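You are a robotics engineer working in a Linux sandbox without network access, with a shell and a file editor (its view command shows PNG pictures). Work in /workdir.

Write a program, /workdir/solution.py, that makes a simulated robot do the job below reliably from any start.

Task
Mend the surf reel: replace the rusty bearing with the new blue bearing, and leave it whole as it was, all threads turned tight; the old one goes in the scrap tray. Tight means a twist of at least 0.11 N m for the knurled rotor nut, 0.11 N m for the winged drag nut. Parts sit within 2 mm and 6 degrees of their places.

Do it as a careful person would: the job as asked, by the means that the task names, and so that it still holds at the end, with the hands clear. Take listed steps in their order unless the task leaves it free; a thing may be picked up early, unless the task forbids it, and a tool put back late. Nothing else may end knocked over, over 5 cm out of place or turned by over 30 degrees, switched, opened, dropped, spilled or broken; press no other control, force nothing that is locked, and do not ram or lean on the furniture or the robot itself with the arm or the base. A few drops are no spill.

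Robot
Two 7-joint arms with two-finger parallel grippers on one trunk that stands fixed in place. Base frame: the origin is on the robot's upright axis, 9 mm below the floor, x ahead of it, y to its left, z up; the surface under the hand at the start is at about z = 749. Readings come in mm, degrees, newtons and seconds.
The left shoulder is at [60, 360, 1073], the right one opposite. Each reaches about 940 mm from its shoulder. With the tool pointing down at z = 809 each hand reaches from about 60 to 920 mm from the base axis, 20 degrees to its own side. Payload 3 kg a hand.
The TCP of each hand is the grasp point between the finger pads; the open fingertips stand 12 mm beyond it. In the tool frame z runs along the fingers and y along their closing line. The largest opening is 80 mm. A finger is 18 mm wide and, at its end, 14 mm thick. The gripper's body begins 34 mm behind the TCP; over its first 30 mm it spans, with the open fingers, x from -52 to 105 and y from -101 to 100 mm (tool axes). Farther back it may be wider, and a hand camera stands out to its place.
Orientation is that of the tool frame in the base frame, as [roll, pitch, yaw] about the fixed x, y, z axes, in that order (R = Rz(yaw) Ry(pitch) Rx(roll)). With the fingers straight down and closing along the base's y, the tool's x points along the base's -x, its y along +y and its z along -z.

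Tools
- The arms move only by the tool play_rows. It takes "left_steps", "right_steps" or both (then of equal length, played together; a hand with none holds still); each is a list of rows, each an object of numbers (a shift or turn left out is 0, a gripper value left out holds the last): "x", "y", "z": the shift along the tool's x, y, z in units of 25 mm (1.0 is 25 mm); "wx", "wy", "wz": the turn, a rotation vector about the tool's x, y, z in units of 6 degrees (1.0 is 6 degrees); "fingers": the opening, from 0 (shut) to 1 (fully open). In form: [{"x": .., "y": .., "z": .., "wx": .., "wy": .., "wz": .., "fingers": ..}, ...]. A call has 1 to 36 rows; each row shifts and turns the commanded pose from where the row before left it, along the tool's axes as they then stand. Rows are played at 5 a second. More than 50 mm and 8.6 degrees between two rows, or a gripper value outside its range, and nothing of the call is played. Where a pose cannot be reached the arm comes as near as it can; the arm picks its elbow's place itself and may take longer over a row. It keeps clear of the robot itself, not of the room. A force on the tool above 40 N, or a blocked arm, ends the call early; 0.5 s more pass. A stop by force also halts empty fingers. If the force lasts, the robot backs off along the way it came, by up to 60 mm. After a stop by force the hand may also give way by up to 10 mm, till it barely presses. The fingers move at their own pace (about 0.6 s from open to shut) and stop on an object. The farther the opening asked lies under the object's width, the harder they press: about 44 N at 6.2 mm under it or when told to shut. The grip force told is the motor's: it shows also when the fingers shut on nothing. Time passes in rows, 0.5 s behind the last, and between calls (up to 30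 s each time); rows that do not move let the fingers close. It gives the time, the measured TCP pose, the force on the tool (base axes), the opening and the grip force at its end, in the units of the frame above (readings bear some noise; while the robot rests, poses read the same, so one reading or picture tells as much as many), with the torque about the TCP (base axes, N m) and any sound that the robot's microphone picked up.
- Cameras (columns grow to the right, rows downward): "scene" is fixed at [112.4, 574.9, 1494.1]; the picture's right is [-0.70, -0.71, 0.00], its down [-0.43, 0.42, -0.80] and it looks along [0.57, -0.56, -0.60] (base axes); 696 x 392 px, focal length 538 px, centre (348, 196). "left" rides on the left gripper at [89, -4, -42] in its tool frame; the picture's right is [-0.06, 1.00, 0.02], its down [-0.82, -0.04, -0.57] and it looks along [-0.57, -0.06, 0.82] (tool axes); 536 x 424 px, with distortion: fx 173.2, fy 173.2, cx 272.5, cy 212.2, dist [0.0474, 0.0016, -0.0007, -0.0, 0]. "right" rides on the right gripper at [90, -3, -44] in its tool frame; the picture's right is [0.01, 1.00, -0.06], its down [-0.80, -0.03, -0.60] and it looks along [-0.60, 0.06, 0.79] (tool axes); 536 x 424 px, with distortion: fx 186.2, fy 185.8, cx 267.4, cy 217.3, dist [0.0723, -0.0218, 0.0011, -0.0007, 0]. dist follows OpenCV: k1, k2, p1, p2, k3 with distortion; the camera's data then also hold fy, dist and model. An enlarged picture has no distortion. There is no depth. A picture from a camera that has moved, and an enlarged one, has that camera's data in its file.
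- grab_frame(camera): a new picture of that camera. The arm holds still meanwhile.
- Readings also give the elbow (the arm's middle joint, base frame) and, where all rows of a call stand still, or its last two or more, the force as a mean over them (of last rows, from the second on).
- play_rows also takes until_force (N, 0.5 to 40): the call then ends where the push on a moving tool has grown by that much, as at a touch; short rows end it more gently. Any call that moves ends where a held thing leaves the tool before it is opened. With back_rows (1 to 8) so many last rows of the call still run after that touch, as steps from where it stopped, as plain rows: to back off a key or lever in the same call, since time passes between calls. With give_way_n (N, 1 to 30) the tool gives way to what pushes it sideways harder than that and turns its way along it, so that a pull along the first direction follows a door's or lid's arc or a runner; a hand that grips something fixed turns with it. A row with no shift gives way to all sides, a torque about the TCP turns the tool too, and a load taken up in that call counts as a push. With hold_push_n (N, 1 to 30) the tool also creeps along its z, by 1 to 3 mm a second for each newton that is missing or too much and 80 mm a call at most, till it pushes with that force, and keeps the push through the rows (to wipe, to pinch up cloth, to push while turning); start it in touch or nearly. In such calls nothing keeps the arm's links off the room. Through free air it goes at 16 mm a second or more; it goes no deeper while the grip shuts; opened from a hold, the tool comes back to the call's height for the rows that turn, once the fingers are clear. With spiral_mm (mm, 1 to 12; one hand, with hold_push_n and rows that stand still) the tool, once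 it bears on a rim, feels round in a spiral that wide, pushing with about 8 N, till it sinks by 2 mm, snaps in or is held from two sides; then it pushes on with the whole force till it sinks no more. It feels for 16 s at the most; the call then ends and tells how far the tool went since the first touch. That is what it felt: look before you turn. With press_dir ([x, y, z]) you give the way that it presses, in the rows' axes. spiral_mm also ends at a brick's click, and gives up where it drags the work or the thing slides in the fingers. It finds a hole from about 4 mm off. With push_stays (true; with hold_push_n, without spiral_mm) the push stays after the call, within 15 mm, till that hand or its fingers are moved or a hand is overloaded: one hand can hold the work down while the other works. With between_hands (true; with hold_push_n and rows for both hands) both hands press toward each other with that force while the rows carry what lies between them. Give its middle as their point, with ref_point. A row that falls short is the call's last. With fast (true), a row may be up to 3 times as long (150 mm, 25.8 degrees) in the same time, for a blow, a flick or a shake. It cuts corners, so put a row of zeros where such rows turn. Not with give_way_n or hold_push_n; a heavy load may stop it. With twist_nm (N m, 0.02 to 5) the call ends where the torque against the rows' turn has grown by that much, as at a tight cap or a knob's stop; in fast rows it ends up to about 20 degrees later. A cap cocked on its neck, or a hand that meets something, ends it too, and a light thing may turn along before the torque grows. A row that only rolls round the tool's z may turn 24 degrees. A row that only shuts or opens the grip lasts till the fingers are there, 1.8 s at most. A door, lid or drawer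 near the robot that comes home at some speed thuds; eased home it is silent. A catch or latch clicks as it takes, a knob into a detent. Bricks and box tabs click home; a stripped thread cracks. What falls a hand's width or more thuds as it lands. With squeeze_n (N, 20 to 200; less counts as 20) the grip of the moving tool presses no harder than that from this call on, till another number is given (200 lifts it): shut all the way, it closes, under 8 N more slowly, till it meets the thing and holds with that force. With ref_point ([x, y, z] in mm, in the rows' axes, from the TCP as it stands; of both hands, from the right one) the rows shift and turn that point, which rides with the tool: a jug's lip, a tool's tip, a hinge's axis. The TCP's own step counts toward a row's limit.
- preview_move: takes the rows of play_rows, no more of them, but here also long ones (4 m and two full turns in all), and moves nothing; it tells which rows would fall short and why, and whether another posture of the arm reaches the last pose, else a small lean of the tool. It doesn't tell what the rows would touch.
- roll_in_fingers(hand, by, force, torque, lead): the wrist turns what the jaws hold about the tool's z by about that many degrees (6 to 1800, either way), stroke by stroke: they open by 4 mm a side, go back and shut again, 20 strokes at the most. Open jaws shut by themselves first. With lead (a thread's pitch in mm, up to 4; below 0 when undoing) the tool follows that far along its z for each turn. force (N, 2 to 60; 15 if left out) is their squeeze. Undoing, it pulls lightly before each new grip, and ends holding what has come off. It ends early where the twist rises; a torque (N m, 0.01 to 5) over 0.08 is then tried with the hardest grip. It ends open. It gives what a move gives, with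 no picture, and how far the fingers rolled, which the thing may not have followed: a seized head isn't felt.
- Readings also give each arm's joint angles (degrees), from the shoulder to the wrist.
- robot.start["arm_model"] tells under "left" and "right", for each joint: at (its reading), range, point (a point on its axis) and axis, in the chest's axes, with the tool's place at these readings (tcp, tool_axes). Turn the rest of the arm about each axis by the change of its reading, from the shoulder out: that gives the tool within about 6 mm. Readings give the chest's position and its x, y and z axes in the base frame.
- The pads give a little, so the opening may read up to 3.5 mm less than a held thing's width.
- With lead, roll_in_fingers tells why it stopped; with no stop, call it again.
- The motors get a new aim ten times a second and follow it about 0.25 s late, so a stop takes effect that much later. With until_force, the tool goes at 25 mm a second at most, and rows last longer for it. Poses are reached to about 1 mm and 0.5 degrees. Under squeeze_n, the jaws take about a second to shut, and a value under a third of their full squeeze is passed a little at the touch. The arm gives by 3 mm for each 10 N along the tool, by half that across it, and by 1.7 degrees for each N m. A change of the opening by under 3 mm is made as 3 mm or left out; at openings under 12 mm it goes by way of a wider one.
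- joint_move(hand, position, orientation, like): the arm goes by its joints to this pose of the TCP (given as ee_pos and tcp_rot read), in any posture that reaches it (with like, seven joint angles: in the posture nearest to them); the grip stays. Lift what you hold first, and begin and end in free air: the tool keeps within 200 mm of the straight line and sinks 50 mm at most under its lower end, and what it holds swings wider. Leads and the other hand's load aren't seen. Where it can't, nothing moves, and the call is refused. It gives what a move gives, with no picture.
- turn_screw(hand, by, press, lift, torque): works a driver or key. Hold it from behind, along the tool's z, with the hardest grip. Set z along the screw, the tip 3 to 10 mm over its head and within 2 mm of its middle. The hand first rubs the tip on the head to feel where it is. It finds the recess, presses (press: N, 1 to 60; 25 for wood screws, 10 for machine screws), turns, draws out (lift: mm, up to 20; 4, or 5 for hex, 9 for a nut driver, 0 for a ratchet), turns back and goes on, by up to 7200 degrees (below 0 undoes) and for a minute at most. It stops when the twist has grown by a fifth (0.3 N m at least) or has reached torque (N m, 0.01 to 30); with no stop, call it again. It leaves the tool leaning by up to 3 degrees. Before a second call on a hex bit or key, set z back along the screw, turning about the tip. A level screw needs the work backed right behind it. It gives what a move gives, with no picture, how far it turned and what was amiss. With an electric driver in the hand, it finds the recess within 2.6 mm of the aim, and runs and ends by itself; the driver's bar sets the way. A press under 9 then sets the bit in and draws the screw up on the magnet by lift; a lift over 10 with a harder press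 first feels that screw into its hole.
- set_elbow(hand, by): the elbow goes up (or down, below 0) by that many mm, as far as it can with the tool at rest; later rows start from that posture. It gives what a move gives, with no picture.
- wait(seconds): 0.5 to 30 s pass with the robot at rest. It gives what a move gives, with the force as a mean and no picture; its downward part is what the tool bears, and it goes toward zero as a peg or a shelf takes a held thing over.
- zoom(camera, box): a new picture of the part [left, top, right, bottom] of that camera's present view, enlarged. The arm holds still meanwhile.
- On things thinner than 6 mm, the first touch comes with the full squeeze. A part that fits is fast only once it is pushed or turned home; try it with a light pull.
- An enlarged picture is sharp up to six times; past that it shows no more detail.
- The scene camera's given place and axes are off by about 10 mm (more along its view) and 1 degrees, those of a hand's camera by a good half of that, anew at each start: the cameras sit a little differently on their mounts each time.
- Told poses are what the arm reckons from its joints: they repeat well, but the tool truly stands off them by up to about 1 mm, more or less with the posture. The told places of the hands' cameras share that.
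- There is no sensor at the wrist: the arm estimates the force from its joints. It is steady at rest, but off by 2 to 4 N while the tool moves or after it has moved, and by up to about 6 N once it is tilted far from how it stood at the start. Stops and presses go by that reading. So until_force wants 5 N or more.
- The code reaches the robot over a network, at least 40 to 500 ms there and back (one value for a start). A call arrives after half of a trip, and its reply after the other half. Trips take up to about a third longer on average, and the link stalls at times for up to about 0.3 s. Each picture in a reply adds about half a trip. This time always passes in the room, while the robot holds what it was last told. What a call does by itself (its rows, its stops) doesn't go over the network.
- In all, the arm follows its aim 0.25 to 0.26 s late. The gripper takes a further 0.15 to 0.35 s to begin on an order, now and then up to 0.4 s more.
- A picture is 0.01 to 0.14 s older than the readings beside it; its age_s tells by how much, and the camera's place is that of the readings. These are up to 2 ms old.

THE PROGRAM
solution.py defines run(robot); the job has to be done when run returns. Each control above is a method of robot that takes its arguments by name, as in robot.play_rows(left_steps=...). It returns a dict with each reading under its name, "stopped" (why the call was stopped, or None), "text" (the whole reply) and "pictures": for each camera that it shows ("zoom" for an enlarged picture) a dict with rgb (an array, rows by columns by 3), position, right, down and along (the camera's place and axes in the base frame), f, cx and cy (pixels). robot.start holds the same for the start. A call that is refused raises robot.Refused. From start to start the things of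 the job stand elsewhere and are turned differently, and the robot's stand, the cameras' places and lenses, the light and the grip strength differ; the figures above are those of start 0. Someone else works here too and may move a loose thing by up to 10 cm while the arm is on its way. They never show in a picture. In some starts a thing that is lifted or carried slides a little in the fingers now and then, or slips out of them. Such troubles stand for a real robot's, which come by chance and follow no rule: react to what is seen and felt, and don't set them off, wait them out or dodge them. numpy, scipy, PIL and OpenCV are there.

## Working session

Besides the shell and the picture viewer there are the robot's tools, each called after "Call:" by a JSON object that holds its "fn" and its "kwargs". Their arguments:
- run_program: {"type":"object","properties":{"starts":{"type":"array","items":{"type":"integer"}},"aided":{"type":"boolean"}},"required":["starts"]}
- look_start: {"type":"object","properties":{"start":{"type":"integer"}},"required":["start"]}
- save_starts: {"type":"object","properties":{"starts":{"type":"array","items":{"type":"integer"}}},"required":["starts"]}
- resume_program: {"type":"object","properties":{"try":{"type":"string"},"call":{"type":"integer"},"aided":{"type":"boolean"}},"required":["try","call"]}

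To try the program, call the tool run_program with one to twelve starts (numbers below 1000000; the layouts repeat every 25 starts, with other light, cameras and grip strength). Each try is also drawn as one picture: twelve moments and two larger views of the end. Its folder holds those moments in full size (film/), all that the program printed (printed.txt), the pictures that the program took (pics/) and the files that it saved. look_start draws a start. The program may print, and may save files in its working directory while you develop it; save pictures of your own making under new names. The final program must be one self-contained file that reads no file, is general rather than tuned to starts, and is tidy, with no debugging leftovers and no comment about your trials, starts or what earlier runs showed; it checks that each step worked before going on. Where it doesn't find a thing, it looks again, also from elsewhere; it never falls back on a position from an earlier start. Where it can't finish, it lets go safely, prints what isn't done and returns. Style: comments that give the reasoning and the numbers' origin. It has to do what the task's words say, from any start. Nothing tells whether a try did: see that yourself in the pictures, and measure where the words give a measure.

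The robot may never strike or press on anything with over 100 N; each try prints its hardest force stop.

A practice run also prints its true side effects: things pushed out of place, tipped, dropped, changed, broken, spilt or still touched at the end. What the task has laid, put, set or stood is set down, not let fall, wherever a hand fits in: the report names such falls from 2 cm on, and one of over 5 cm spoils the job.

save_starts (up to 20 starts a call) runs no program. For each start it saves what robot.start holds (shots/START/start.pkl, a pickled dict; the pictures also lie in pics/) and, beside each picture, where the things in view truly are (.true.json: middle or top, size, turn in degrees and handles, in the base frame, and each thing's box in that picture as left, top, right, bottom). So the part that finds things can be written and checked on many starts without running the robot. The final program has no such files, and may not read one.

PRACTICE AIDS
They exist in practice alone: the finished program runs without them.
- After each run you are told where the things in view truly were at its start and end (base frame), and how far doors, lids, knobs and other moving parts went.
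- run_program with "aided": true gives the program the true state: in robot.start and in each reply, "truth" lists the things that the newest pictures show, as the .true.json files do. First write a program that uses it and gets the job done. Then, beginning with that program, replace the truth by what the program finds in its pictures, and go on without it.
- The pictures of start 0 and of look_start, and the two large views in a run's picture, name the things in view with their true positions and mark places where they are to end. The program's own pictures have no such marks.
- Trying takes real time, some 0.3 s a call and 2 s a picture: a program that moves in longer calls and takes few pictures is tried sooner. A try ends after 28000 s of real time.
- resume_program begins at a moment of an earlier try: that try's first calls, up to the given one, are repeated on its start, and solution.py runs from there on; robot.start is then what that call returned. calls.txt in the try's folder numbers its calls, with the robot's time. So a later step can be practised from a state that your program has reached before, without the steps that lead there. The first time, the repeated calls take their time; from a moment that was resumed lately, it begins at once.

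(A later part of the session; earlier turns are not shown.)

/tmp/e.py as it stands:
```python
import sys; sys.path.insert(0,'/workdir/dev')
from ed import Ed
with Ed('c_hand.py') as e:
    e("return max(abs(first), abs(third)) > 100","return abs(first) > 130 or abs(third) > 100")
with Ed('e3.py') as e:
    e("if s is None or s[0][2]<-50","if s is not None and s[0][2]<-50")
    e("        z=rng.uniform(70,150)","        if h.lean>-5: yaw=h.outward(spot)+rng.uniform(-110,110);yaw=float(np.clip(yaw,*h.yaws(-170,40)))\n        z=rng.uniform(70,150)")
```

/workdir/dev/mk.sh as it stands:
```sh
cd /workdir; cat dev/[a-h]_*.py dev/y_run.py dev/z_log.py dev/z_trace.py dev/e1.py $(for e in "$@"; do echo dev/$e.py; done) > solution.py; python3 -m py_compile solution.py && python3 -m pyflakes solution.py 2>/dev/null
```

```bash
cd /workdir && cat dev/h_job.py dev/y_run.py
```

```text
class Repair:
    """The steps on the reel, as its leaflet shows them."""

    def __init__(self, robot):
        self.robot = robot
        self.hands = [Hand(robot, "left"), Hand(robot, "right")]
        self.drag_nut = Part("drag nut", 156.7, Grip((0, 0, 25.5), 6.2, 30), (2.3, 32.3, 0), Shape(
            (black, 4, 16.7, 0, 4.6), (black, 0, 15.5, 4.6, 18.8, -3.5, 3.5), lies=((0, 90), (133, 0), UPSIDE_DOWN)))
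        self.spool = Part("spool", 107.8, Grip((0, 0, 51), 54, 70), (20, 55.5, 0), Shape(
            (orange, 25.5, 27.5, 0, 27), (orange, 3.5, 25.5, 24, 27), (teal, 3.5, 24, 27, 45.3),
            (pale, 3.5, 27, 45.3, 49), lies=(UPRIGHT, (93, 0), UPSIDE_DOWN)))
        self.shim = Part("shim", 127, Grip((0, 0, 12.7), 20.5, 30), (2.5, 20.5, 0), Shape((red, 3.5, 10.5, 0, 5)))
        self.gear = Part("clicker gear", 121, Grip((0, 0, 12.8), 14.2, 24), (3, 14.5, 0), Shape(
            (pale, 3.4, 7.4, 0, 6), ribs=18))
        self.rotor_nut = Part("rotor nut", 106, Grip((0, 0, 21), 19.1, 27), (8, 19.8, 0), Shape(
            (brass, 5.5, 7.5, 0, 4), (brass, 5.5, 10.2, 4, 13), ribs=20, lies=(UPRIGHT, ON_EDGE, UPSIDE_DOWN)))
        self.rotor = Part("rotor", 84, Grip((0, ROTOR_ARM, 59), 7, 16), (35, 7, ROTOR_ARM), Shape(
            (black, 17, 23, 0, 17), (black, 5.5, 23, 17, 22), (black, 23, 33.5, 4, 10, -5, 5),
            (black, 33, 37, 10, 56, -5, 5), (pale, 37.7, 38.7, 53, 56, 0, 40),
            lies=(UPRIGHT, (73, 0), (73, 35), (73, -35), (117, 180))))
        self.retainer = Part("retainer", 91, Grip((-7.7, 0, 14.5), 32.3, 43, -35), (5, 32, 0), Shape(
            (pale, 11.5, 15.9, 0, 10), (pale, 6, 11.5, 8, 10), lies=(UPRIGHT, ON_EDGE, UPSIDE_DOWN)))
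        self.old = Part("rusty bearing", 88, Grip((0, 0, 15), 20.7, 32), (5.5, 21, 0), Shape((rusty, 5.3, 10.5, 0, 11)))
        self.new = replace(self.old, name="blue bearing", shape=Shape(
            (pale, 5.5, 6.6, 0, 11), (blue, 6.6, 9.1, 0, 11), (pale, 9.1, 10.6, 0, 11)))
        self.hand = self.bench = self.axis = None
        self.wing = self.slack = None
        self.nut_turns = THREAD

    def on_axis(self, height):
        return self.axis + height * UP

    @property
    def level(self):
        """Height of the hand's point above the table."""
        return self.hand.place[2] - self.axis[2]

    @property
    def between_arms(self):
        """The yaw at which the fingers pass between the rotor's arms."""
        return self.bench.facing - 90 * self.hand.sign

    def by_arm(self, side):
        """The grip on the rotor's arm to the hand's left (+1) or right (-1)."""
        return replace(self.rotor.grip, foot=(0, -side * ROTOR_ARM, self.rotor.grip.foot[2]))

    def approach(self, height, yaw, lean, point, opening):
        if not self.bench.travel(self.on_axis(height), yaw, lean, point, opening):
            raise Stuck("the fingers don't get to the reel")
        self.hand.settle(self.on_axis(height))

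    # ----- Finding things -----

    def find_reel(self):
        views = [View(picture) for picture in self.robot.start["pictures"].values()]
        for foot, _ in reel_candidates(views, 742.0):
            self.hands.sort(key=lambda hand: np.linalg.norm(foot - hand.shoulder))
            self.hand = self.hands[0]
            self.hands[1].stand_aside()
            seen = self.measure_reel(foot + FLANGE_RIM * UP)
            if seen:
                self.axis, self.slack, self.wing, facing = seen
                self.rotor.grip = self.by_arm(self.hand.sign)
                self.bench = Bench(self.hands, self.axis, facing, [
                    self.drag_nut, self.spool, self.shim, self.gear, self.rotor_nut, self.rotor, self.retainer,
                    self.old, self.new])
                return
        raise Stuck("the reel wasn't found")

    def measure_reel(self, guess):
        """The reel's foot, the turns that its drag nut is short of tight, and the directions
        of that nut's wing and of the rotor; None if it isn't at the guess."""
        hand = self.hand
        views = []
        for point, height, yaw, lean in (
                (TCP, 135, 0, 0), (TCP, 135, -90 * hand.sign, 0), (CAMERA, 160, hand.side_yaw(guess), -35),
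                (TCP, 135, -180 * hand.sign, 0), (CAMERA, 150, -180 * hand.sign, 0),
                (CAMERA, 260, -180 * hand.sign, 0)):
            hand.point = point
            hand.move(guess + height * UP, yaw, lean)
            views.append(hand.close_up(guess, 50 if views else 70))
            seen, match = spot_flange(views[-1], guess, 35)
            if match < 0.5:
                return None
            if len(views) == 1:
                guess = seen
        fix, flange, nut, misfit = calibrate(views, guess)
        if misfit > 0.3:
            return None
        hand.fix = fix
        foot = at_height(nut, flange[2] - FLANGE_RIM)
        slack = float(np.clip(nut[2] - flange[2] - 4.9, 0, THREAD))  # the rims are 4.9 mm apart when tight
        shape = self.drag_nut.shape
        wing = shape.spot(views, nut - 4.6 * UP, 3, shape.lies[:1])[1] % 180
        return foot, slack, wing, wrapped(rotor_angle(views, foot + self.rotor.seat * UP))

    def feel_shaft(self):
        """The camera places the reel to a millimetre or so, touch does better: the shut fingers
        rest on the bared shaft, then they pinch it from two sides, which draws the hand onto it."""
        hand, top = self.hand, self.on_axis(SHAFT_TOP)
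        self.approach(SHAFT_TOP + 4, self.bench.facing, 0, TIPS, 0)
        if not hand.press(9, top[2] - 4):
            raise Stuck("the shaft isn't where the reel was seen")
        self.axis[2] = hand.place[2] - SHAFT_TOP
        hand.move(top + 3 * UP)
        hand.open(16)
        for yaw in (self.bench.facing, self.between_arms):
            hand.move(self.on_axis(SHAFT_TOP - 12), yaw)
            if hand.grip(6):
                closing = heading(yaw + 90)
                self.axis += closing * (closing @ (hand.place - self.axis))
            hand.open(16)

    def find_things(self):
        self.bench.locate_tray()
        self.bench.locate(self.new)

    def yaw_on_reel(self, part):
        if part.grip.lean:
            return self.hand.side_yaw(self.axis)
        if part is self.drag_nut:
            return self.hand.yaws(-180, 0)[1]
        if part is self.rotor_nut:
            return self.between_arms + 45
        if part in (self.shim, self.gear):
            return self.between_arms
        if part is self.rotor and abs(wrapped(self.hand.yaw - part.angle)) > 90:
            return self.bench.facing - 180 * self.hand.sign
        return self.bench.facing

    # ----- The rotor and its nut -----

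    def square_rotor(self, within=2):
        """The rotor spins freely and the fingers brush it; turn it back to how it stood. Gives its direction."""
        hand, facing = self.hand, self.bench.facing
        foot = self.on_axis(self.rotor.seat)
        for _ in range(TRIES + 3):
            error = wrapped(rotor_angle(self.bench.look_round(self.on_axis(140), 48), foot) - facing)
            if abs(error) < within:
                return facing + error
            turn = float(np.clip(-error, -60, 60))
            halfway = facing + wrapped(error + turn / 2 + 30 * hand.sign, 180) - 30 * hand.sign
            nearer = np.sign(heading(halfway + 90) @ (hand.shoulder - foot))
            if self.bench.pick(self.rotor, foot, halfway - turn / 2, self.by_arm(nearer), 20):
                with suppress(Slipped):
                    hand.move(hand.aim, halfway + turn / 2, turn=4)
                hand.open(self.rotor.grip.opening)
        raise Stuck("the rotor can't be turned back")

    def nut_strokes(self, way, **options):
        """Turn the rotor nut stroke by stroke, anticlockwise for way +1, yielding the angle of each.
        The palm meets the shaft before upright fingers reach the seated nut. Leaning by 25 degrees
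        they get down to 115.3 mm, and the rotor's arms leave them a quarter turn."""
        hand, width = self.hand, self.rotor_nut.grip.width
        yaws = [yaw for yaw in self.between_arms + way * np.arange(-44, 45, 2)
                if hand.reaches(self.on_axis(130), attitude(yaw, 25))]
        grip, clear = self.on_axis(116), self.on_axis(118.5)
        self.approach(145, self.between_arms, 25, (5, 0, 12), 25)
        if not yaws or not hand.feel(clear):
            raise Stuck("the fingers don't get down to the rotor nut")
        misses = 0
        while misses < 3:
            hand.follow([(clear, hand.yaw, 25)] + [(place, yaws[0], 25) for place in np.linspace(clear, grip, 4)])
            start = hand.yaw
            if hand.grip(width):
                hand.move(grip, yaws[-1], **options)
            turned = abs(hand.yaw - start) * hand.holds(width)
            misses = 0 if turned else misses + 1
            hand.open(25)
            yield turned

    def leave_nut(self):
        hand = self.hand
        hand.follow([(self.on_axis(118.5), yaw, 25) for yaw in (hand.yaw, self.between_arms)])

    # ----- Taking apart -----

    def take_off(self, part, loosen=None):
        """Take the part off the reel and stand it on the table."""
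        self.bench.survey()
        slipped = False
        for _ in range(TRIES):
            try:
                if loosen() if loosen else self.bench.pick(part, self.on_axis(part.seat), self.yaw_on_reel(part)):
                    self.lift_off(part)
                    return self.bench.set_down(part, self.hand)
                self.hand.open(part.grip.opening)
                if slipped:  # and not back down the shaft
                    return self.bench.locate(part)
            except Slipped:
                slipped = True
                self.hand.open(part.grip.opening)
        raise Stuck(f"the {part.name} won't come off")

    def lift_off(self, part):
        """Draw the gripped part up off the shaft. Where it binds, a twist frees it; pushing it back would wedge it."""
        hand = self.hand
        self.bench.held, hand.load = part, part.grip
        above, yaw, lean = at_height(hand.place, self.axis[2] + SHAFT_TOP + 6), hand.yaw, hand.lean
        for twist in (10, -10) * 3:
            if hand.move(above, yaw, lean, step=5, until_force=12):
                return
            hand.move(at_height(above, hand.place[2] + 2), yaw + twist, lean, turn=4)
        raise Stuck(f"the {part.name} is jammed on the shaft")

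    def regrip_wing(self, yaw, turns, squeeze):
        """Let go of the drag nut, which is so many turns from tight, swing back to the yaw and grip it anew."""
        hand, nut = self.hand, self.drag_nut
        hand.open(42)  # the wing is 31 mm long
        hand.roll(yaw - hand.yaw)
        hand.point = np.array(nut.grip.foot)
        for higher in (0, 1, 2):  # should the fingertips catch the round hub, which ends just under them
            foot = self.on_axis(nut.seat + np.clip(turns, 0, THREAD) + higher)
            hand.move(foot)
            hand.settle(foot, 0.7)
            if hand.grip(nut.grip.width, squeeze):
                return True
            hand.open(nut.grip.opening)
        return False

    def undo_drag_nut(self):
        hand, nut = self.hand, self.drag_nut
        low, high = hand.yaws(-180, 0)
        if not self.bench.pick(nut, self.on_axis(nut.seat + self.slack), low + self.wing, squeeze=25):
            return False
        turns = self.slack
        while True:
            stroke = high - hand.yaw
            hand.roll(stroke, np.clip(THREAD - turns, 0, stroke / 360))
            turns += stroke / 360
            if turns > THREAD + 0.4:
                self.slack, self.wing = THREAD, 0  # as it stands if it slips back onto the shaft
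                return hand.grip(nut.grip.width)
            if not self.regrip_wing(low, turns, squeeze=25):
                return False

    def undo_rotor_nut(self):
        nut = self.rotor_nut
        for _, turned in zip(range(50), self.nut_strokes(+1)):
            self.nut_turns -= turned / 360
            if self.nut_turns < -0.1:
                break
        self.nut_turns = 1.0  # should it not come off
        self.leave_nut()
        return self.bench.pick(nut, self.on_axis(nut.seat + THREAD - 0.6), self.between_arms)

    def ease_rotor(self):
        """Lifted by one arm, the rotor binds on the retainer and takes it along, unless it is twisted meanwhile."""
        yaw, seat = self.square_rotor(within=15), self.rotor.seat
        if not self.bench.pick(self.rotor, self.on_axis(seat), yaw):
            return False
        self.hand.follow([(self.on_axis(seat + rise), yaw + twist, 0)
                          for rise, twist in ((3, 12), (7, -12), (11, 12), (14, 0))], turn=4)
        return True

    def pull_old_bearing(self):
        hand, old = self.hand, self.old
        yaw = hand.side_yaw(self.axis)
        self.approach(PINION_TOP + 15, yaw, -40, CORNER, 28)
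        hand.feel(self.on_axis(NECK_TOP + 3))
        if hand.feel(self.on_axis(NECK_TOP - 5), force=6, step=1) or abs(self.level - NECK_TOP) > 2.5:
            raise Stuck("the fingers don't get down to the rusty bearing")
        bottom = self.level + 0.3
        way = 1
        for rise, pull in ((5, 4.0), (34, 8.0)):
            hand.open(28)
            hand.move(self.on_axis(bottom), yaw - 20 * way, -40)
            hand.settle(self.on_axis(bottom), 0.5)
            if not hand.grip(old.grip.width):
                hand.open(28)
                return self.bench.pick(old, self.on_axis(PINION_TOP), self.bench.facing)
            for _ in range(14):
                hand.move(self.on_axis(self.level + pull), yaw + 20 * way, turn=4)
                way = -way
                if self.level > bottom + rise or not hand.holds(old.grip.width):
                    break
        return hand.holds(old.grip.width)

    # ----- Putting together -----

    def put_on(self, part, rests_at=None):
        """Fetch the part and lower it down the shaft till it rests; the hand still holds it."""
        hand = self.hand
        rests_at = rests_at or part.seat
        above = self.on_axis(SHAFT_TOP + 3)
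        for _ in range(TRIES + 1):
            self.bench.fetch(part, hand)
            yaw = self.yaw_on_reel(part)
            try:
                if self.bench.travel(above, yaw, part.grip.lean):
                    hand.settle(above)
                    if hand.feel(self.on_axis(max(SHAFT_TOP - 6, rests_at - 1.2)), force=6, step=1.5):
                        hand.feel(self.on_axis(rests_at - 1.2))
                if self.level > rests_at + 3:
                    self.lift_off(part)
                    self.bench.set_down(part, hand)
            except Slipped:  # perhaps down the shaft
                hand.open(part.grip.opening)
                self.bench.pick(part, self.on_axis(rests_at), yaw)
            if hand.load:
                part.place = hand.load = None
                return
        raise Stuck(f"the {part.name} won't go on")

    def refit(self, part):
        self.put_on(part)
        self.hand.open(part.grip.opening)

    def fit_new_bearing(self):
        hand, new = self.hand, self.new
        self.put_on(new, PINION_TOP)
        yaw = hand.yaw
        for twist, depth in ((-30, 4.5), (0, 5), (-30, 5.5), (0, 5.5)):
            hand.move(self.on_axis(PINION_TOP - depth), yaw + twist * hand.sign, 0)
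        hand.move(self.on_axis(self.level))
        hand.open(new.grip.opening)
        top = new.seat + new.shape.height
        self.approach(PINION_TOP + 15, hand.side_yaw(self.axis), -40, CORNER, 14)
        if not hand.press(32, self.axis[2] + top - 3) or self.level > top + 1.2:
            raise Stuck("the blue bearing won't go home")
        hand.move(self.on_axis(top + 4), step=4)
        hand.open(28)

    def fit_rotor_nut(self):
        hand, nut = self.hand, self.rotor_nut
        self.put_on(nut, nut.seat + THREAD + 0.5)
        hand.roll(-90, -0.6)
        hand.open(nut.grip.opening)
        turns, stops = 0.25, 0
        for _, turned in zip(range(60), self.nut_strokes(-1, twist_nm=0.14)):
            turns += turned / 360
            stops = stops + 1 if 0 < turned < 40 else 0
            if stops >= 3 and turns > THREAD:
                break
        else:
            raise Stuck("the rotor nut doesn't get tight")
        self.leave_nut()
        next(self.nut_strokes(-1))
        self.leave_nut()

    def fit_drag_nut(self):
        hand, nut = self.hand, self.drag_nut
        self.put_on(nut, nut.seat + THREAD)
        low, high = hand.yaws(-180, 0)
        hand.grip(nut.grip.width, squeeze=20)
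        turned = 0.0
        while hand.width < nut.grip.width + 1.8:
            if turned > (THREAD + 2) * 360:
                raise Stuck("the drag nut doesn't get tight")
            if hand.yaw < low + 1 and not self.regrip_wing(high, THREAD - turned / 360, squeeze=20):
                raise Stuck("the drag nut can't be gripped")
            stroke = min(hand.yaw - low, max(15, THREAD * 360 - 15 - turned))
            hand.roll(-stroke, -stroke / 360)
            turned += stroke
        hand.open(44)

    def check_reel(self):
        self.bench.rise()
        seen = self.measure_reel(self.on_axis(FLANGE_RIM))
        if not seen:
            raise Stuck("the reel doesn't look as it did")
        foot, slack, _, facing = seen
        if np.linalg.norm(foot - self.axis) > 1.5 or slack > 0.6 or abs(wrapped(facing - self.bench.facing)) > 6:
            raise Stuck("a part doesn't sit as it did")

    def steps(self):
        return [
            ("find the reel", self.find_reel),
            ("find the blue bearing and the scrap tray", self.find_things),
            ("take off the drag nut", lambda: self.take_off(self.drag_nut, self.undo_drag_nut)),
            ("take off the spool", lambda: self.take_off(self.spool)),
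            ("feel the shaft", self.feel_shaft),
            ("take off the shim", lambda: self.take_off(self.shim)),
            ("take off the clicker gear", lambda: self.take_off(self.gear)),
            ("take off the rotor nut", lambda: self.take_off(self.rotor_nut, self.undo_rotor_nut)),
            ("take off the rotor", lambda: self.take_off(self.rotor, self.ease_rotor)),
            ("take off the retainer", lambda: self.take_off(self.retainer)),
            ("take off the rusty bearing", lambda: self.take_off(self.old, self.pull_old_bearing)),
            ("put the rusty bearing in the scrap tray", lambda: self.bench.scrap(self.old)),
            ("fit the blue bearing", self.fit_new_bearing),
            ("refit the retainer", lambda: self.refit(self.retainer)),
            ("refit the rotor", lambda: self.refit(self.rotor)),
            ("refit and tighten the rotor nut", self.fit_rotor_nut),
            ("turn the rotor back", self.square_rotor),
            ("refit the clicker gear", lambda: self.refit(self.gear)),
            ("refit the shim", lambda: self.refit(self.shim)),
            ("refit the spool", lambda: self.refit(self.spool)),
            ("refit and tighten the drag nut", self.fit_drag_nut),
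            ("check the reel", self.check_reel),
        ]

    def work(self):
        """Do the steps in their order; gives the names of those that aren't done."""
        steps = self.steps()
        for n, (name, step) in enumerate(steps):
            try:
                step()
                self.bench.use(self.hand)
            except (Stuck, self.robot.Refused) as trouble:
                print(f"Couldn't {name}: {trouble}.")
                return [name for name, _ in steps[n:]]
        return []

    def leave(self):
        """Set down what a hand still carries, and take the hands clear."""
        hand = self.bench.hand if self.bench else self.hands[0]
        with suppress(Stuck, Slipped):
            if hand.load and hand.place[2] > self.axis[2] + SHAFT_TOP:
                self.bench.set_down(self.bench.held, hand)
        with suppress(Slipped):
            if hand.load:
                hand.feel(at_height(hand.aim, self.axis[2]))
        hand.open(min(hand.width + 8, 80))
        if self.bench:
            hand.feel(at_height(hand.aim, max(hand.aim[2], self.axis[2] + CRUISE + 40)), force=15, step=5)
        hand.stand_aside()


def run(robot):
    repair = Repair(robot)
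    undone = repair.work()
    repair.leave()
    print("Not done: " + "; ".join(undone) + "." if undone else "The reel is mended.")
```

```bash
cd /workdir && cat dev/z_log.py dev/z_trace.py dev/e1.py dev/e3.py dev/e4.py dev/lib.py dev/cases.py dev/tr.sh dev/dr.sh; ls; ls runs 2>/dev/null | tail -30
```

```text
# ---------------- development logging ----------------
import pickle as _pk
_LOG = {"n": 0, "tag": ""}
def _save(hand, view, kind, target=None):
    p = dict(view.picture); p["rgb"] = cv2.imencode(".png", np.asarray(p["rgb"], np.uint8))[1].tobytes()
    d = dict(picture=p, kind=kind, target=target, tag=_LOG["tag"], tcp=hand.tcp, axes=hand.axes, yaw=hand.yaw, lean=hand.lean,
             width=hand.width, side=hand.side, fix=hand.fix, truth=hand.reply.get("truth"), clock=hand.reply.get("clock"))
    _pk.dump(d, open("v%03d_%s.pkl" % (_LOG["n"], _LOG["tag"].replace(" ", "-")), "wb")); _LOG["n"] += 1
_cu, _pi = Hand.close_up, Hand.picture
def _close_up(self, target, radius):
    v = _cu(self, target, radius); _save(self, v, "zoom", np.array(target)); return v
def _picture(self):
    v = _pi(self); _save(self, v, "plain"); return v
Hand.close_up, Hand.picture = _close_up, _picture
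# ---------------- development trace ----------------
np.set_printoptions(precision=1, suppress=True, linewidth=200)
_TR = open("trace.txt", "w"); _S = {"job": None, "calls": 0}
def _t(*a): print(*a, file=_TR, flush=True)
def _state(h):
    j = _S["job"]; ax = j.axis if j is not None and j.axis is not None else np.zeros(3)
    return f"#{_S['calls']} t={h.reply['clock']} {h.side[0]} at={h.place-ax} y={h.yaw:.0f} l={h.lean:.0f} w={h.width} g={h.read('grasp_force'):.0f} F={h.read('contact_force')} Tz={h.read('torque')[2]} j={h.read('joint angles')[[2,0,1,6]].round()} err={h.place-h.aim} nud={h.nudge}"
def _wrap(cls, name, depth):
    f = getattr(cls, name)
    def g(self, *a, **k):
        r = f(self, *a, **k)
        h = self if isinstance(self, Hand) else self.hand
        args = [x.name if isinstance(x, Part) else round(x, 1) for x in a if isinstance(x, (Part, int, float))]
        if h is not None: _t(" " * depth + name, *args, "->", r if not isinstance(r, (list, View, tuple)) else "..", _state(h))
        return r
    setattr(cls, name, g)
for _n in ("move", "roll", "feel", "grip", "settle", "press", "unwind"): _wrap(Hand, _n, 4)
for _n in ("travel", "pick", "set_down", "fetch", "lower", "sight", "sight_tray", "stand_up"): _wrap(Bench, _n, 2)
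class _Robot:
    def __init__(s, r): s.r = r; s.start = r.start; s.Refused = r.Refused
    def __getattr__(s, n):
        f = getattr(s.r, n)
        def g(**k):
            _S["calls"] += 1; r = f(**k)
            known = ('clock', 'left_', 'right_', 'chest ', 'left joints', 'right joints', 'stops so far')
            if n in ("play_rows", "joint_move"):
                for l in r["text"].split("\n"):
                    if not l.startswith(known): _t("      |", l[:200])
                    if "heard" in l or "left the tool" in l or "passed its limit" in l or "out of reach" in l and _S.get("oor") != _LOG["tag"]:
                        print("!!", r["clock"], _LOG["tag"], l[:50])
                        if "out of reach" in l: _S["oor"] = _LOG["tag"]
            if n in ("zoom", "grab_frame"): _note(r)
            return r
        return g
_SEEN = {}
def _note(r):
    names = [t["name"] for t in r.get("truth") or []]
    for t in r.get("truth") or []:
        if names.count(t["name"]) > 1 or "pawl" in t["name"]: continue
        c = np.array(t.get("centre") or t.get("top")); old = _SEEN.get(t["name"]); _SEEN[t["name"]] = c
        j = _S["job"]; ax = j.axis if j.axis is not None else np.zeros(3)
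        if old is None or np.linalg.norm(c - old) > 1.9: _t("   TRUTH", r.get("clock"), t["name"], None if old is None else old - ax, "->", c - ax, t.get("yaw"), t.get("tilt"))
_sr = Shape.spot
def _spot(self, views, *a):
    r = _sr(self, views, *a); ax = _S["job"].axis; _t("   spot", r[0], r[1], *r[2].round(2), *(r[3] - (0 if ax is None else ax))[:2, :2]); return r
Shape.spot = _spot
def _truth(job, hand=None):
    h = hand or job.hand; out = {}
    for cam in (h.side, "scene"):
        for t in job.robot.grab_frame(camera=cam).get("truth") or []: out.setdefault(t["name"], t)
    return out
def _dump(job,k):
    b=job.bench
    _pk.dump(dict(k=k,calls=_S['calls'],job={a:v for a,v in vars(job).items() if isinstance(v,(float,int,np.ndarray))},
      parts={a:dict(place=v.place,angle=v.angle,lie=v.lie) for a,v in vars(job).items() if isinstance(v,Part)},
      hands=[(h.side,h.fix,h.yaw,h.lean,h.point,h.first_pose,{**h.first_picture,'rgb':None}) for h in job.hands],facing=b.facing,tray=b.tray),open('state%02d.pk'%k,'wb'))
_steps=Repair.steps;_OUT=[];_FROM=[0,99]
def steps(job):
    _S['job']=job
    def wrap(k,name,step):
        def g():
            _LOG['tag']='%02d '%k+name.split()[-1];_t('=====',k,name);t=job.hands[0].reply['clock'];step();_dump(job,k+1)
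            _OUT.append('%d:%.0f'%(k,job.bench.hand.reply['clock']-t))
            if k==1: print('axis',job.axis,'slack %.2f'%job.slack,job.wing,job.bench.facing,job.hand.side)
        return name,g
    return [wrap(k,*s) for k,s in enumerate(_steps(job))][_FROM[0]:_FROM[1]]
Repair.steps=steps
_run=run
def run(robot):
    _run(_Robot(robot));print(*_OUT)

NAMES={'drag nut':'winged drag nut','spool':'surf reel spool','shim':'red spool shim','clicker gear':'clicker gear','rotor nut':'knurled rotor nut','rotor':'surf reel rotor','retainer':'bearing retainer','rusty bearing':'rusty bearing','blue bearing':'blue bearing'}
def run(robot):
    job=_S['job']=Repair(_Robot(robot))
    rng=np.random.default_rng(int(abs(robot.start['left_ee_pos'][0])*100)+int(robot.start['pictures']['left']['rgb'].sum()))
    def state(part):
        t=_truth(job,job.bench.hand).get(NAMES[part.name])
        return None if t is None else (np.round(np.array(t['centre'],float)-job.axis).astype(int).tolist(),t.get('tilt'))
    def drop(part):
        b=job.bench;h=b.hand;spot,yaw=b.free_spot(part,h,0.0,h.lean)
        spot=spot+(job.axis-spot)*rng.uniform(0,.25)
        if h.lean>-5: yaw=h.outward(spot)+rng.uniform(-110,110);yaw=float(np.clip(yaw,*h.yaws(-170,40)))
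        z=rng.uniform(70,150);lean=h.lean if h.lean<-5 or rng.random()<.15 else rng.uniform(30,52)
        h.follow([(at_height(h.aim,b.axis[2]+200),h.yaw,h.lean),(spot+220*UP,yaw,h.lean),(spot+220*UP,yaw,lean),(spot+z*UP,yaw,lean)])
        h.open(min(80,h.width+8));h.play([{}]*15)
        b.look_down(spot,350);s=state(part);t=h.reply['clock'];_t('DROP',part.name,s)
        if s is not None and s[0][2]<-50: print(part.name,'lost',s);part.place=None;return
        try:
            b.fetch(part,h);b.set_down(part,h);b.rise()
            print(part.name,s,'->',state(part),'%.0f s'%(h.reply['clock']-t))
        except (Stuck,Slipped) as e:
            print(part.name,s,'FAILED',repr(e),state(part));b.hand.open(min(80,b.hand.width+10));b.use(h)
    def take_off(job,part,loosen=None):
        b=job.bench;b.survey()
        if not (loosen() if loosen else b.pick(part,job.on_axis(part.seat),job.yaw_on_reel(part))): raise Stuck('no')
        try: job.lift_off(part);drop(part)
        except Slipped: _to(job,part,loosen)
    _to=Repair.take_off;Repair.take_off=take_off
    try:
        for k,(name,step) in enumerate(job.steps()[:11]): step()
        _t('===== 11 blue');job.bench.fetch(job.new,job.hand);drop(job.new)
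    except (Stuck,Slipped) as e: print('STUCK',name,repr(e))
    job.leave()

def run(robot):
    job=_S['job']=Repair(_Robot(robot));job.axis=np.array([700.,0,742]);job.hand=job.hands[0]
    b=job.bench=Bench(job.hands,job.axis,0,[])
    for h in job.hands: h.white=1
    job.hands[1].stand_aside()
    for h in job.hands:
        b.use(h)
        for x,y,yaw in ((0,0,0),(-240,300,0),(-240,450,-180),(60,450,0),(-20,200,90),(-60,-150,0),(-300,100,0),(0,0,-90),(-330,200,-180),(0,0,0),(-240,-100,0),(60,150,-180)):
            t=h.reply['clock'];ok=b.look_down(b.near_reel(x,y*h.sign),190,yaw*h.sign)
            print(h.side[0],x,y,yaw,ok,'%.0f s'%(h.reply['clock']-t),h.read('joint angles').round(),h.place-job.axis)
import glob,pickle,os,sys,json
import numpy as np,cv2
from PIL import Image
np.set_printoptions(precision=2,suppress=True,linewidth=170)
for _f in sorted(glob.glob('/workdir/dev/[a-h]_*.py')): exec(compile(open(_f).read(),_f,'exec'))
def load(f):
    d=pickle.load(open(f,'rb'));d['picture']['rgb']=cv2.imdecode(np.frombuffer(d['picture']['rgb'],np.uint8),1);d['view']=View(d['picture'],d['fix']);d['file']=f
    d['tr']={}
    for t in d['truth'] or []: d['tr'].setdefault(t['name'],t)
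    return d
def loads(pat): return [load(f) for f in sorted(glob.glob('/workdir/runs/'+pat+'.pkl'))]
def sheet(ims,cols,w=268,out='/workdir/pics/m.png',labels=None):
    ims=[np.clip(np.nan_to_num(i),0,255).astype(np.uint8) for i in ims];ims=[i if i.ndim==3 else np.dstack([i]*3) for i in ims]
    h=int(ims[0].shape[0]*w/ims[0].shape[1]);ims=[cv2.resize(i,(w,h),interpolation=cv2.INTER_AREA if w<i.shape[1] else cv2.INTER_CUBIC) for i in ims]
    for i,l in zip(ims,labels or []): cv2.putText(i,str(l),(2,12),0,.45,(255,255,0),1)
    while len(ims)%cols: ims.append(ims[0]*0)
    Image.fromarray(np.vstack([np.hstack(ims[i:i+cols]) for i in range(0,len(ims),cols)])).save(out)
def truth(n):
    o={}
    for f in glob.glob(f'/workdir/shots/{n}/**/*.true.json',recursive=True):
        d=json.load(open(f)); d=d if isinstance(d,list) else d.get('things',d)
        for t in d: o.setdefault(t['name'],t)
    return o
def start(n): return pickle.load(open(f'/workdir/shots/{n}/start.pkl','rb'))
def dots(im,view,P,col=(255,0,255)):
    for u,v in view.project(np.asarray(P).reshape(-1,3)):
        if 0<=u<im.shape[1]-1 and 0<=v<im.shape[0]-1: im[int(round(v)),int(round(u))]=col
    return im
class _R: start=start(1)
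JOB=Repair(_R);PARTS={p.name:p for p in vars(JOB).values() if isinstance(p,Part)}
exec(open('/workdir/dev/lib.py').read())
import time
C=pickle.load(open('/workdir/dev/cases.pk','rb'))
sel=sys.argv[1:]
by={}
for c in C:
    if sel and not any(s in c['n'] for s in sel): continue
    p=PARTS[c['n']];vs=[load(f)['view'] for f in c['fs']]
    for v in vs: v.white=c['white']
    lie,ang,sc,pl=p.shape.spot(vs,c['guess'],28)
    err=np.linalg.norm(pl.mean(0)[:2]-np.array(c['t']['centre'][:2]))
    by.setdefault(c['n'],[]).append((round(sc.min(),2),round(sc.mean(),2),c['s'],lie[0],c['t']['tilt'],round(err,1)))
for n,l in by.items():
    l.sort();print(n,len(l),'median %.2f'%np.median([x[1] for x in l]),'maxerr',sorted(x[5] for x in l)[-3:]);print('   ',[tuple(map(float,x)) for x in l[:5]])
# usage: tr.sh run start step [grep -v pattern]
awk "/===== $3 /{f=1} /===== $(($3+1)) /{f=0} f" /workdir/runs/$1_start$2/trace.txt | grep -v "${4:-XXXX}" | sed -e 's/ Tz=.*//; s/  */ /g; s/\[ /[/g; s/ t=[0-9.]*//; s/ -> / /; s/; the commanded.*//; s/stopped in row/stop/; s/the force on the tool/force/; s/ g=[0-9]*//' | cut -c1-150
sh /workdir/dev/tr.sh $1 $2 $3 "^ *\(move\|feel\|settle\|roll\)" | sed -n '/DROP/,$p' | grep -v "travel [-0-9.]* True\|0.4 0.0 \|^ *| stop.*changed\|^ *spot ([-0-9, ]*) [-0-9.]* [0-9.]* \[\|set_down\|fetch" | grep -v "TRUTH.*None \[" | sed -e 's/\(0\.[0-9][0-9]\)[0-9]*/\1/g; s/ F=.*//; s/ #[0-9]*//; s/\(sight.*\) at=.*/\1/' | cut -c1-150
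__pycache__
dev
lay.py
pics
runs
shots
solution.py
start0
trace.txt
055_start33
055_start34
055_start35
055_start36
056_start10
057_start26
058_start26
059_start1
059_start10
059_start11
059_start2
059_start4
059_start7
060_start50
060_start53
060_start55
060_start56
060_start58
060_start59
061_start58
062_start76
062_start77
062_start79
062_start82
063_start1
063_start77
064_start78
064_start80
064_start84
064_start85
```

```bash
cd /workdir && sh dev/mk.sh; wc solution.py; df -h /workdir | tail -1
```

```text
 1522  9204 75355 solution.py
/dev/vda        252G  4.6G   77G   6% /
```

Call:
{"fn": "run_program", "kwargs": {"starts": [101,102,104,107,108,110]}}

```text
start 101: the program ran to its end; ended at 1809 s after 904 calls; force stops 0; side effects: none; picture: runs/065_start101/film.png
truly, at the start (base frame, mm): blue bearing middle [498.0, 0.0, 746.0], turned 30.0 degrees; surf reel rotor middle [630.0, 60.0, 852.0], turned -93.0 degrees; surf reel spool middle [621.0, 60.0, 873.0], turned -93.0 degrees; winged drag nut middle [621.0, 60.0, 907.0], turned 178.0 degrees; scrap tray top [599.0, -73.0, 744.0], turned -78.0 degrees; red pawl middle [629.0, 322.0, 744.0], turned 52.0 degrees
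truly, at the end (base frame, mm): blue bearing middle [622.0, 60.0, 834.0], turned 29.0 degrees; surf reel rotor middle [630.0, 60.0, 852.0], turned -94.0 degrees; clicker gear middle [622.0, 60.0, 864.0], turned -96.0 degrees; red spool shim middle [622.0, 60.0, 870.0], turned -132.0 degrees; surf reel spool middle [622.0, 60.0, 873.0], turned -95.0 degrees; knurled rotor nut middle [621.0, 60.0, 853.0], turned -16.0 degrees; winged drag nut middle [621.0, 60.0, 907.0], turned 164.0 degrees; rusty bearing middle [598.0, -74.0, 750.0], turned -128.0 degrees; scrap tray top [599.0, -73.0, 744.0], turned -78.0 degrees; brass drive gear middle [398.0, -544.0, 745.0], turned -80.0 degrees; twin grip handle middle [463.0, -639.0, 755.0], turned -54.0 degrees; pinion gear middle [479.0, -545.0, 748.0], turned -120.0 degrees
axis [621.4  60.3 741.6] slack 0.65 178.0 -3.0 left
!! 1495.7 18 shim heard: thud
!! 1495.7 18 shim stopped in row 18 (left hand): the held thing left
The reel is mended.
0:25 1:15 2:163 3:35 4:26 5:34 6:32 7:278 8:48 9:38 10:82 11:69 12:76 13:44 14:62 15:354 16:31 17:42 18:91 19:51 20:170 21:20

start 102: the program ran to its end; ended at 1970 s after 832 calls; force stops 1, the hardest at 40 N; side effects: none; picture: runs/065_start102/film.png
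truly, at the start (base frame, mm): blue bearing middle [625.0, -136.0, 742.0], turned 97.0 degrees; surf reel rotor middle [755.0, -117.0, 849.0], turned -91.0 degrees; surf reel spool middle [746.0, -117.0, 869.0], turned -91.0 degrees; winged drag nut middle [746.0, -117.0, 904.0], turned 61.0 degrees; scrap tray top [743.0, -273.0, 741.0], turned -87.0 degrees; red pawl middle [723.0, 106.0, 741.0], turned 62.0 degrees; pawl spring middle [762.0, 146.0, 741.0], turned 160.0 degrees; bronze click wheel middle [674.0, 273.0, 740.0], turned -59.0 degrees; red pawl middle [734.0, 272.0, 741.0], turned 16.0 degrees; pawl spring middle [789.0, 229.0, 741.0], turned -114.0 degrees; gear bridge middle [576.0, -558.0, 774.0], turned -110.0 degrees; fly reel spool middle [868.0, 170.0, 757.0], turned -89.0 degrees; scrap tray middle [743.0, -273.0, 748.0], turned -87.0 degrees; gear cover middle [708.0, -613.0, 756.0], turned -53.0 degrees
truly, at the end (base frame, mm): blue bearing middle [746.0, -116.0, 831.0], turned 95.0 degrees; surf reel rotor middle [755.0, -117.0, 849.0], turned -90.0 degrees; surf reel spool middle [746.0, -117.0, 869.0], turned -49.0 degrees; winged drag nut middle [746.0, -117.0, 903.0], turned 180.0 degrees; rusty bearing middle [742.0, -274.0, 746.0], turned -50.0 degrees; scrap tray top [743.0, -273.0, 741.0], turned -87.0 degrees
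axis [ 746.4 -116.3  737.7] slack 0.42 60.0 -1.5 right
!! 1086.0 12 bearing stopped in row 5 (right hand): the force on the to
The reel is mended.
0:32 1:20 2:171 3:38 4:27 5:39 6:39 7:317 8:58 9:58 10:114 11:81 12:83 13:54 14:57 15:363 16:11 17:43 18:52 19:61 20:198 21:31

start 104: the program ran to its end; ended at 2059 s after 927 calls; force stops 0; side effects: none; picture: runs/065_start104/film.png
truly, at the start (base frame, mm): blue bearing middle [756.0, 271.0, 737.0], turned 171.0 degrees; surf reel rotor middle [778.0, 163.0, 844.0], turned -83.0 degrees; surf reel spool middle [770.0, 162.0, 864.0], turned -83.0 degrees; winged drag nut middle [770.0, 162.0, 898.0], turned -83.0 degrees; scrap tray top [699.0, -6.0, 736.0], turned -68.0 degrees; scrap tray middle [699.0, -6.0, 743.0], turned -68.0 degrees
truly, at the end (base frame, mm): surf reel rotor middle [779.0, 162.0, 844.0], turned -83.0 degrees; red spool shim middle [770.0, 162.0, 861.0], turned -130.0 degrees; surf reel spool middle [770.0, 162.0, 864.0], turned -146.0 degrees; knurled rotor nut middle [770.0, 162.0, 845.0], turned -9.0 degrees; winged drag nut middle [770.0, 162.0, 898.0], turned 151.0 degrees; rusty bearing middle [697.0, -7.0, 741.0], turned -64.0 degrees; scrap tray top [699.0, -6.0, 736.0], turned -68.0 degrees
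axis [769.5 161.8 733. ] slack 0.15 95.0 7.0 left
!! 1640.7 19 spool heard: thud
!! 1640.7 19 spool stopped in row 8 (left hand): the held thing left 
The reel is mended.
0:27 1:20 2:170 3:32 4:26 5:33 6:33 7:296 8:49 9:37 10:86 11:72 12:81 13:43 14:131 15:367 16:10 17:36 18:45 19:232 20:187 21:23

start 107: the program ran to its end; ended at 1896 s after 886 calls; force stops 0; side effects: none; picture: runs/065_start107/film.png
truly, at the start (base frame, mm): blue bearing middle [615.0, -114.0, 745.0], turned 43.0 degrees; surf reel rotor middle [793.0, -79.0, 851.0], turned -85.0 degrees; surf reel spool middle [785.0, -80.0, 872.0], turned -85.0 degrees; winged drag nut middle [785.0, -80.0, 908.0], turned -112.0 degrees; scrap tray top [705.0, 85.0, 743.0], turned -166.0 degrees; gear bridge middle [664.0, -539.0, 776.0], turned -108.0 degrees; red pawl middle [721.0, 208.0, 743.0], turned 2.0 degrees; scrap tray middle [705.0, 85.0, 750.0], turned -166.0 degrees; bronze click wheel middle [672.0, 314.0, 743.0], turned -89.0 degrees; red pawl middle [766.0, 209.0, 743.0], turned 77.0 degrees; wooden grip middle [683.0, 371.0, 752.0], turned -84.0 degrees; pawl spring middle [810.0, 185.0, 743.0], turned -155.0 degrees
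truly, at the end (base frame, mm): blue bearing middle [785.0, -80.0, 833.0], turned 79.0 degrees; surf reel rotor middle [793.0, -79.0, 851.0], turned -85.0 degrees; surf reel spool middle [785.0, -80.0, 872.0], turned -73.0 degrees; winged drag nut middle [785.0, -80.0, 906.0], turned -171.0 degrees; rusty bearing middle [703.0, 85.0, 749.0], turned -96.0 degrees; scrap tray top [705.0, 85.0, 743.0], turned -166.0 degrees
axis [783.7 -79.3 740.2] slack 1.90 68.0 5.0 right
The reel is mended.
0:27 1:18 2:132 3:32 4:25 5:33 6:33 7:350 8:55 9:38 10:87 11:76 12:78 13:48 14:52 15:452 16:10 17:45 18:43 19:41 20:176 21:22

start 108: the program ran to its end; ended at 1866 s after 913 calls; force stops 0; side effects: none; picture: runs/065_start108/film.png
truly, at the start (base frame, mm): blue bearing middle [670.0, 123.0, 746.0], turned -48.0 degrees; surf reel rotor middle [640.0, 13.0, 852.0], turned -89.0 degrees; surf reel spool middle [632.0, 13.0, 873.0], turned -89.0 degrees; winged drag nut middle [632.0, 13.0, 907.0], turned -89.0 degrees; scrap tray top [581.0, -152.0, 744.0], turned -83.0 degrees; scrap tray middle [581.0, -152.0, 751.0], turned -83.0 degrees; surf reel leaflet middle [872.0, -125.0, 873.0], turned -88.0 degrees; pawl spring middle [663.0, 261.0, 744.0], turned 144.0 degrees; gear cover middle [692.0, -481.0, 759.0], turned -81.0 degrees; red pawl middle [536.0, 300.0, 744.0], turned 27.0 degrees; red pawl middle [575.0, 341.0, 744.0], turned 19.0 degrees; gear bridge middle [476.0, -456.0, 777.0], turned -46.0 degrees
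truly, at the end (base frame, mm): blue bearing middle [632.0, 12.0, 834.0], turned 13.0 degrees; bearing retainer middle [632.0, 13.0, 836.0], turned -89.0 degrees; surf reel rotor middle [641.0, 13.0, 852.0], turned -89.0 degrees; clicker gear middle [632.0, 12.0, 864.0], turned -91.0 degrees; red spool shim middle [632.0, 13.0, 870.0], turned -121.0 degrees; surf reel spool middle [632.0, 12.0, 873.0], turned -91.0 degrees; winged drag nut middle [632.0, 13.0, 907.0], turned 164.0 degrees; rusty bearing middle [579.0, -152.0, 750.0], turned -64.0 degrees; scrap tray top [581.0, -152.0, 744.0], turned -83.0 degrees; brass drive gear middle [457.0, -572.0, 745.0], turned -122.0 degrees
axis [631.8  12.7 741.7] slack 0.00 91.0 1.0 left
The reel is mended.
0:24 1:40 2:167 3:30 4:21 5:35 6:40 7:281 8:47 9:39 10:82 11:69 12:74 13:52 14:51 15:423 16:9 17:43 18:81 19:47 20:171 21:20

start 110: the program ran to its end; ended at 1771 s after 884 calls; force stops 0; side effects: none; picture: runs/065_start110/film.png
truly, at the start (base frame, mm): blue bearing middle [420.0, 100.0, 739.0], turned 65.0 degrees; surf reel rotor middle [550.0, 55.0, 846.0], turned -93.0 degrees; surf reel spool middle [542.0, 55.0, 866.0], turned -93.0 degrees; winged drag nut middle [542.0, 55.0, 901.0], turned -9.0 degrees; scrap tray top [491.0, -93.0, 738.0], turned -81.0 degrees; red pawl middle [535.0, 322.0, 738.0], turned 68.0 degrees; red pawl middle [513.0, 393.0, 738.0], turned -7.0 degrees; bronze click wheel middle [489.0, 434.0, 737.0], turned -52.0 degrees; pawl spring middle [639.0, 375.0, 738.0], turned 165.0 degrees; wooden grip middle [517.0, 505.0, 746.0], turned -117.0 degrees; pawl spring middle [644.0, 459.0, 738.0], turned -146.0 degrees; fly reel spool middle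 [732.0, 368.0, 754.0], turned -158.0 degrees; scrap tray middle [491.0, -93.0, 745.0], turned -81.0 degrees
truly, at the end (base frame, mm): blue bearing middle [542.0, 55.0, 827.0], turned 106.0 degrees; surf reel rotor middle [551.0, 54.0, 846.0], turned -95.0 degrees; clicker gear middle [542.0, 55.0, 858.0], turned -96.0 degrees; red spool shim middle [542.0, 55.0, 863.0], turned -96.0 degrees; surf reel spool middle [542.0, 55.0, 866.0], turned -96.0 degrees; knurled rotor nut middle [542.0, 55.0, 847.0], turned -21.0 degrees; winged drag nut middle [542.0, 55.0, 900.0], turned 164.0 degrees; rusty bearing middle [489.0, -93.0, 743.0], turned 163.0 degrees; scrap tray top [491.0, -93.0, 738.0], turned -81.0 degrees; twin grip handle middle [351.0, -605.0, 749.0], turned -140.0 degrees; pinion gear middle [448.0, -582.0, 741.0], turned -99.0 degrees
axis [542.   54.9 734.9] slack 1.09 171.0 -3.5 left
The reel is mended.
0:24 1:25 2:139 3:34 4:22 5:32 6:35 7:277 8:47 9:36 10:83 11:69 12:74 13:49 14:49 15:420 16:9 17:41 18:42 19:58 20:164 21:20
```

View /workdir/runs/065_start104/film.png

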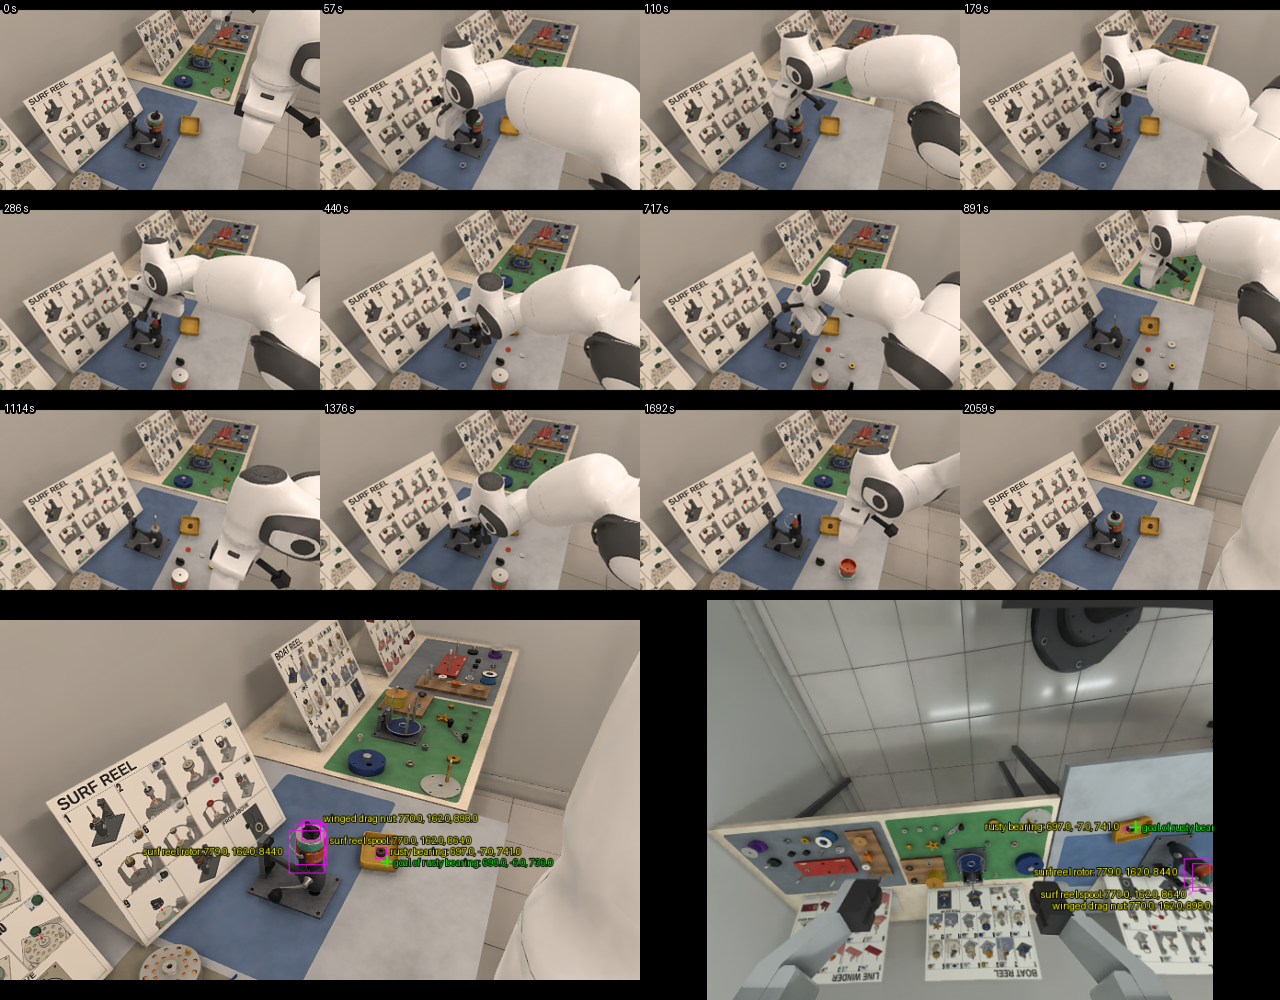

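```bash
cd /workdir && sh dev/tr.sh 065 102 12 | tail -22; ls runs/065_start102 | head -50 | tr '\n' ' '
```

```text
 move 28.5 0 True #440 r at=[0.3 0.3 119. ] y=28 l=0 w=20.7 F=[-2.6 0.5 1.6]
 move -1.5 0 True #441 r at=[0.4 0. 117.9] y=-2 l=0 w=20.7 F=[-3. -0.4 2.3]
 move 28.5 0 True #442 r at=[0. 0.6 117.5] y=28 l=0 w=20.7 F=[-2.3 -0.9 3.9]
 move -1.5 0 True #443 r at=[0.1 -0.2 116.7] y=-2 l=0 w=20.7 F=[-1.1 -0.1 0.2]
 move True #444 r at=[0.1 -0.2 116.7] y=-2 l=0 w=20.7 F=[-0.3 0.2 -1.7]
 move 124.5 -40 True #448 r at=[0.2 0. 136.1] y=125 l=-40 w=13.9 F=[-0.9 -0.5 -1.2]
 feel True #448 r at=[0.2 0. 136.1] y=125 l=-40 w=13.9 F=[-0.9 -0.5 -1.2]
 travel 124.5 -40 14 True #448 r at=[0.2 0. 136.1] y=125 l=-40 w=13.9 F=[-0.9 -0.5 -1.2]
 settle None #448 r at=[0.2 0. 136.1] y=125 l=-40 w=13.9 F=[-0.9 -0.5 -1.2]
 move True #449 r at=[0. -0.4 127.5] y=125 l=-40 w=13.9 F=[-0.8 -0.7 0.3]
 move True #450 r at=[1.3 -0.1 124.7] y=125 l=-40 w=14.4 F=[-3.4 -3.1 12.6]
 move True #451 r at=[0.9 -0. 120. ] y=125 l=-40 w=14.4 F=[-2. -1.9 13.6]
 move True #452 r at=[0.8 -0. 114.7] y=125 l=-40 w=14.4 F=[-1.8 -2.1 12.7]
 move True #453 r at=[0.9 0.1 109. ] y=125 l=-40 w=14.4 F=[-1.4 -1.8 13. ]
 move True #454 r at=[0.8 0.1 103.6] y=125 l=-40 w=14.4 F=[-0.4 -2.1 13. ]
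 move True #455 r at=[0.9 0.1 98.5] y=125 l=-40 w=14.4 F=[-1.4 -2.3 13.4]
 move True #456 r at=[0.9 0.4 98.2] y=125 l=-40 w=14.4 F=[-4.3 -4.3 22.2]
 move True #457 r at=[0.9 0.3 98.2] y=125 l=-40 w=14.4 F=[-5.7 -5.3 26.2]
 move True #458 r at=[0.9 0.3 98.2] y=125 l=-40 w=14.4 F=[-7.2 -6.3 29.9]
 press 32 833.4 True #458 r at=[0.9 0.3 98.2] y=125 l=-40 w=14.4 F=[-7.2 -6.3 29.9]
 | stop 5 (right hand): force passed its limit at 40 N (the readings are from after the stop)
 move False #459 r at=[0.1 0.4 98.8] y=125 l=-40 w=13.9 F=[-0.6 -0.3 -0.4]
calls.txt film film.png pics printed.txt solution.py state01.pk state02.pk state03.pk state04.pk state05.pk state06.pk state07.pk state08.pk state09.pk state10.pk state11.pk state12.pk state13.pk state14.pk state15.pk state16.pk state17.pk state18.pk state19.pk state20.pk state21.pk state22.pk trace.txt v000_00-reel.pkl v001_00-reel.pkl v002_00-reel.pkl v003_00-reel.pkl v004_00-reel.pkl v005_00-reel.pkl v006_00-reel.pkl v007_01-tray.pkl v008_01-tray.pkl v009_01-tray.pkl v010_01-tray.pkl v011_01-tray.pkl v012_02-nut.pkl v013_03-spool.pkl v014_05-shim.pkl v015_06-gear.pkl v016_07-nut.pkl v017_08-rotor.pkl v018_08-rotor.pkl v019_08-rotor.pkl v020_09-retainer.pkl 
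```

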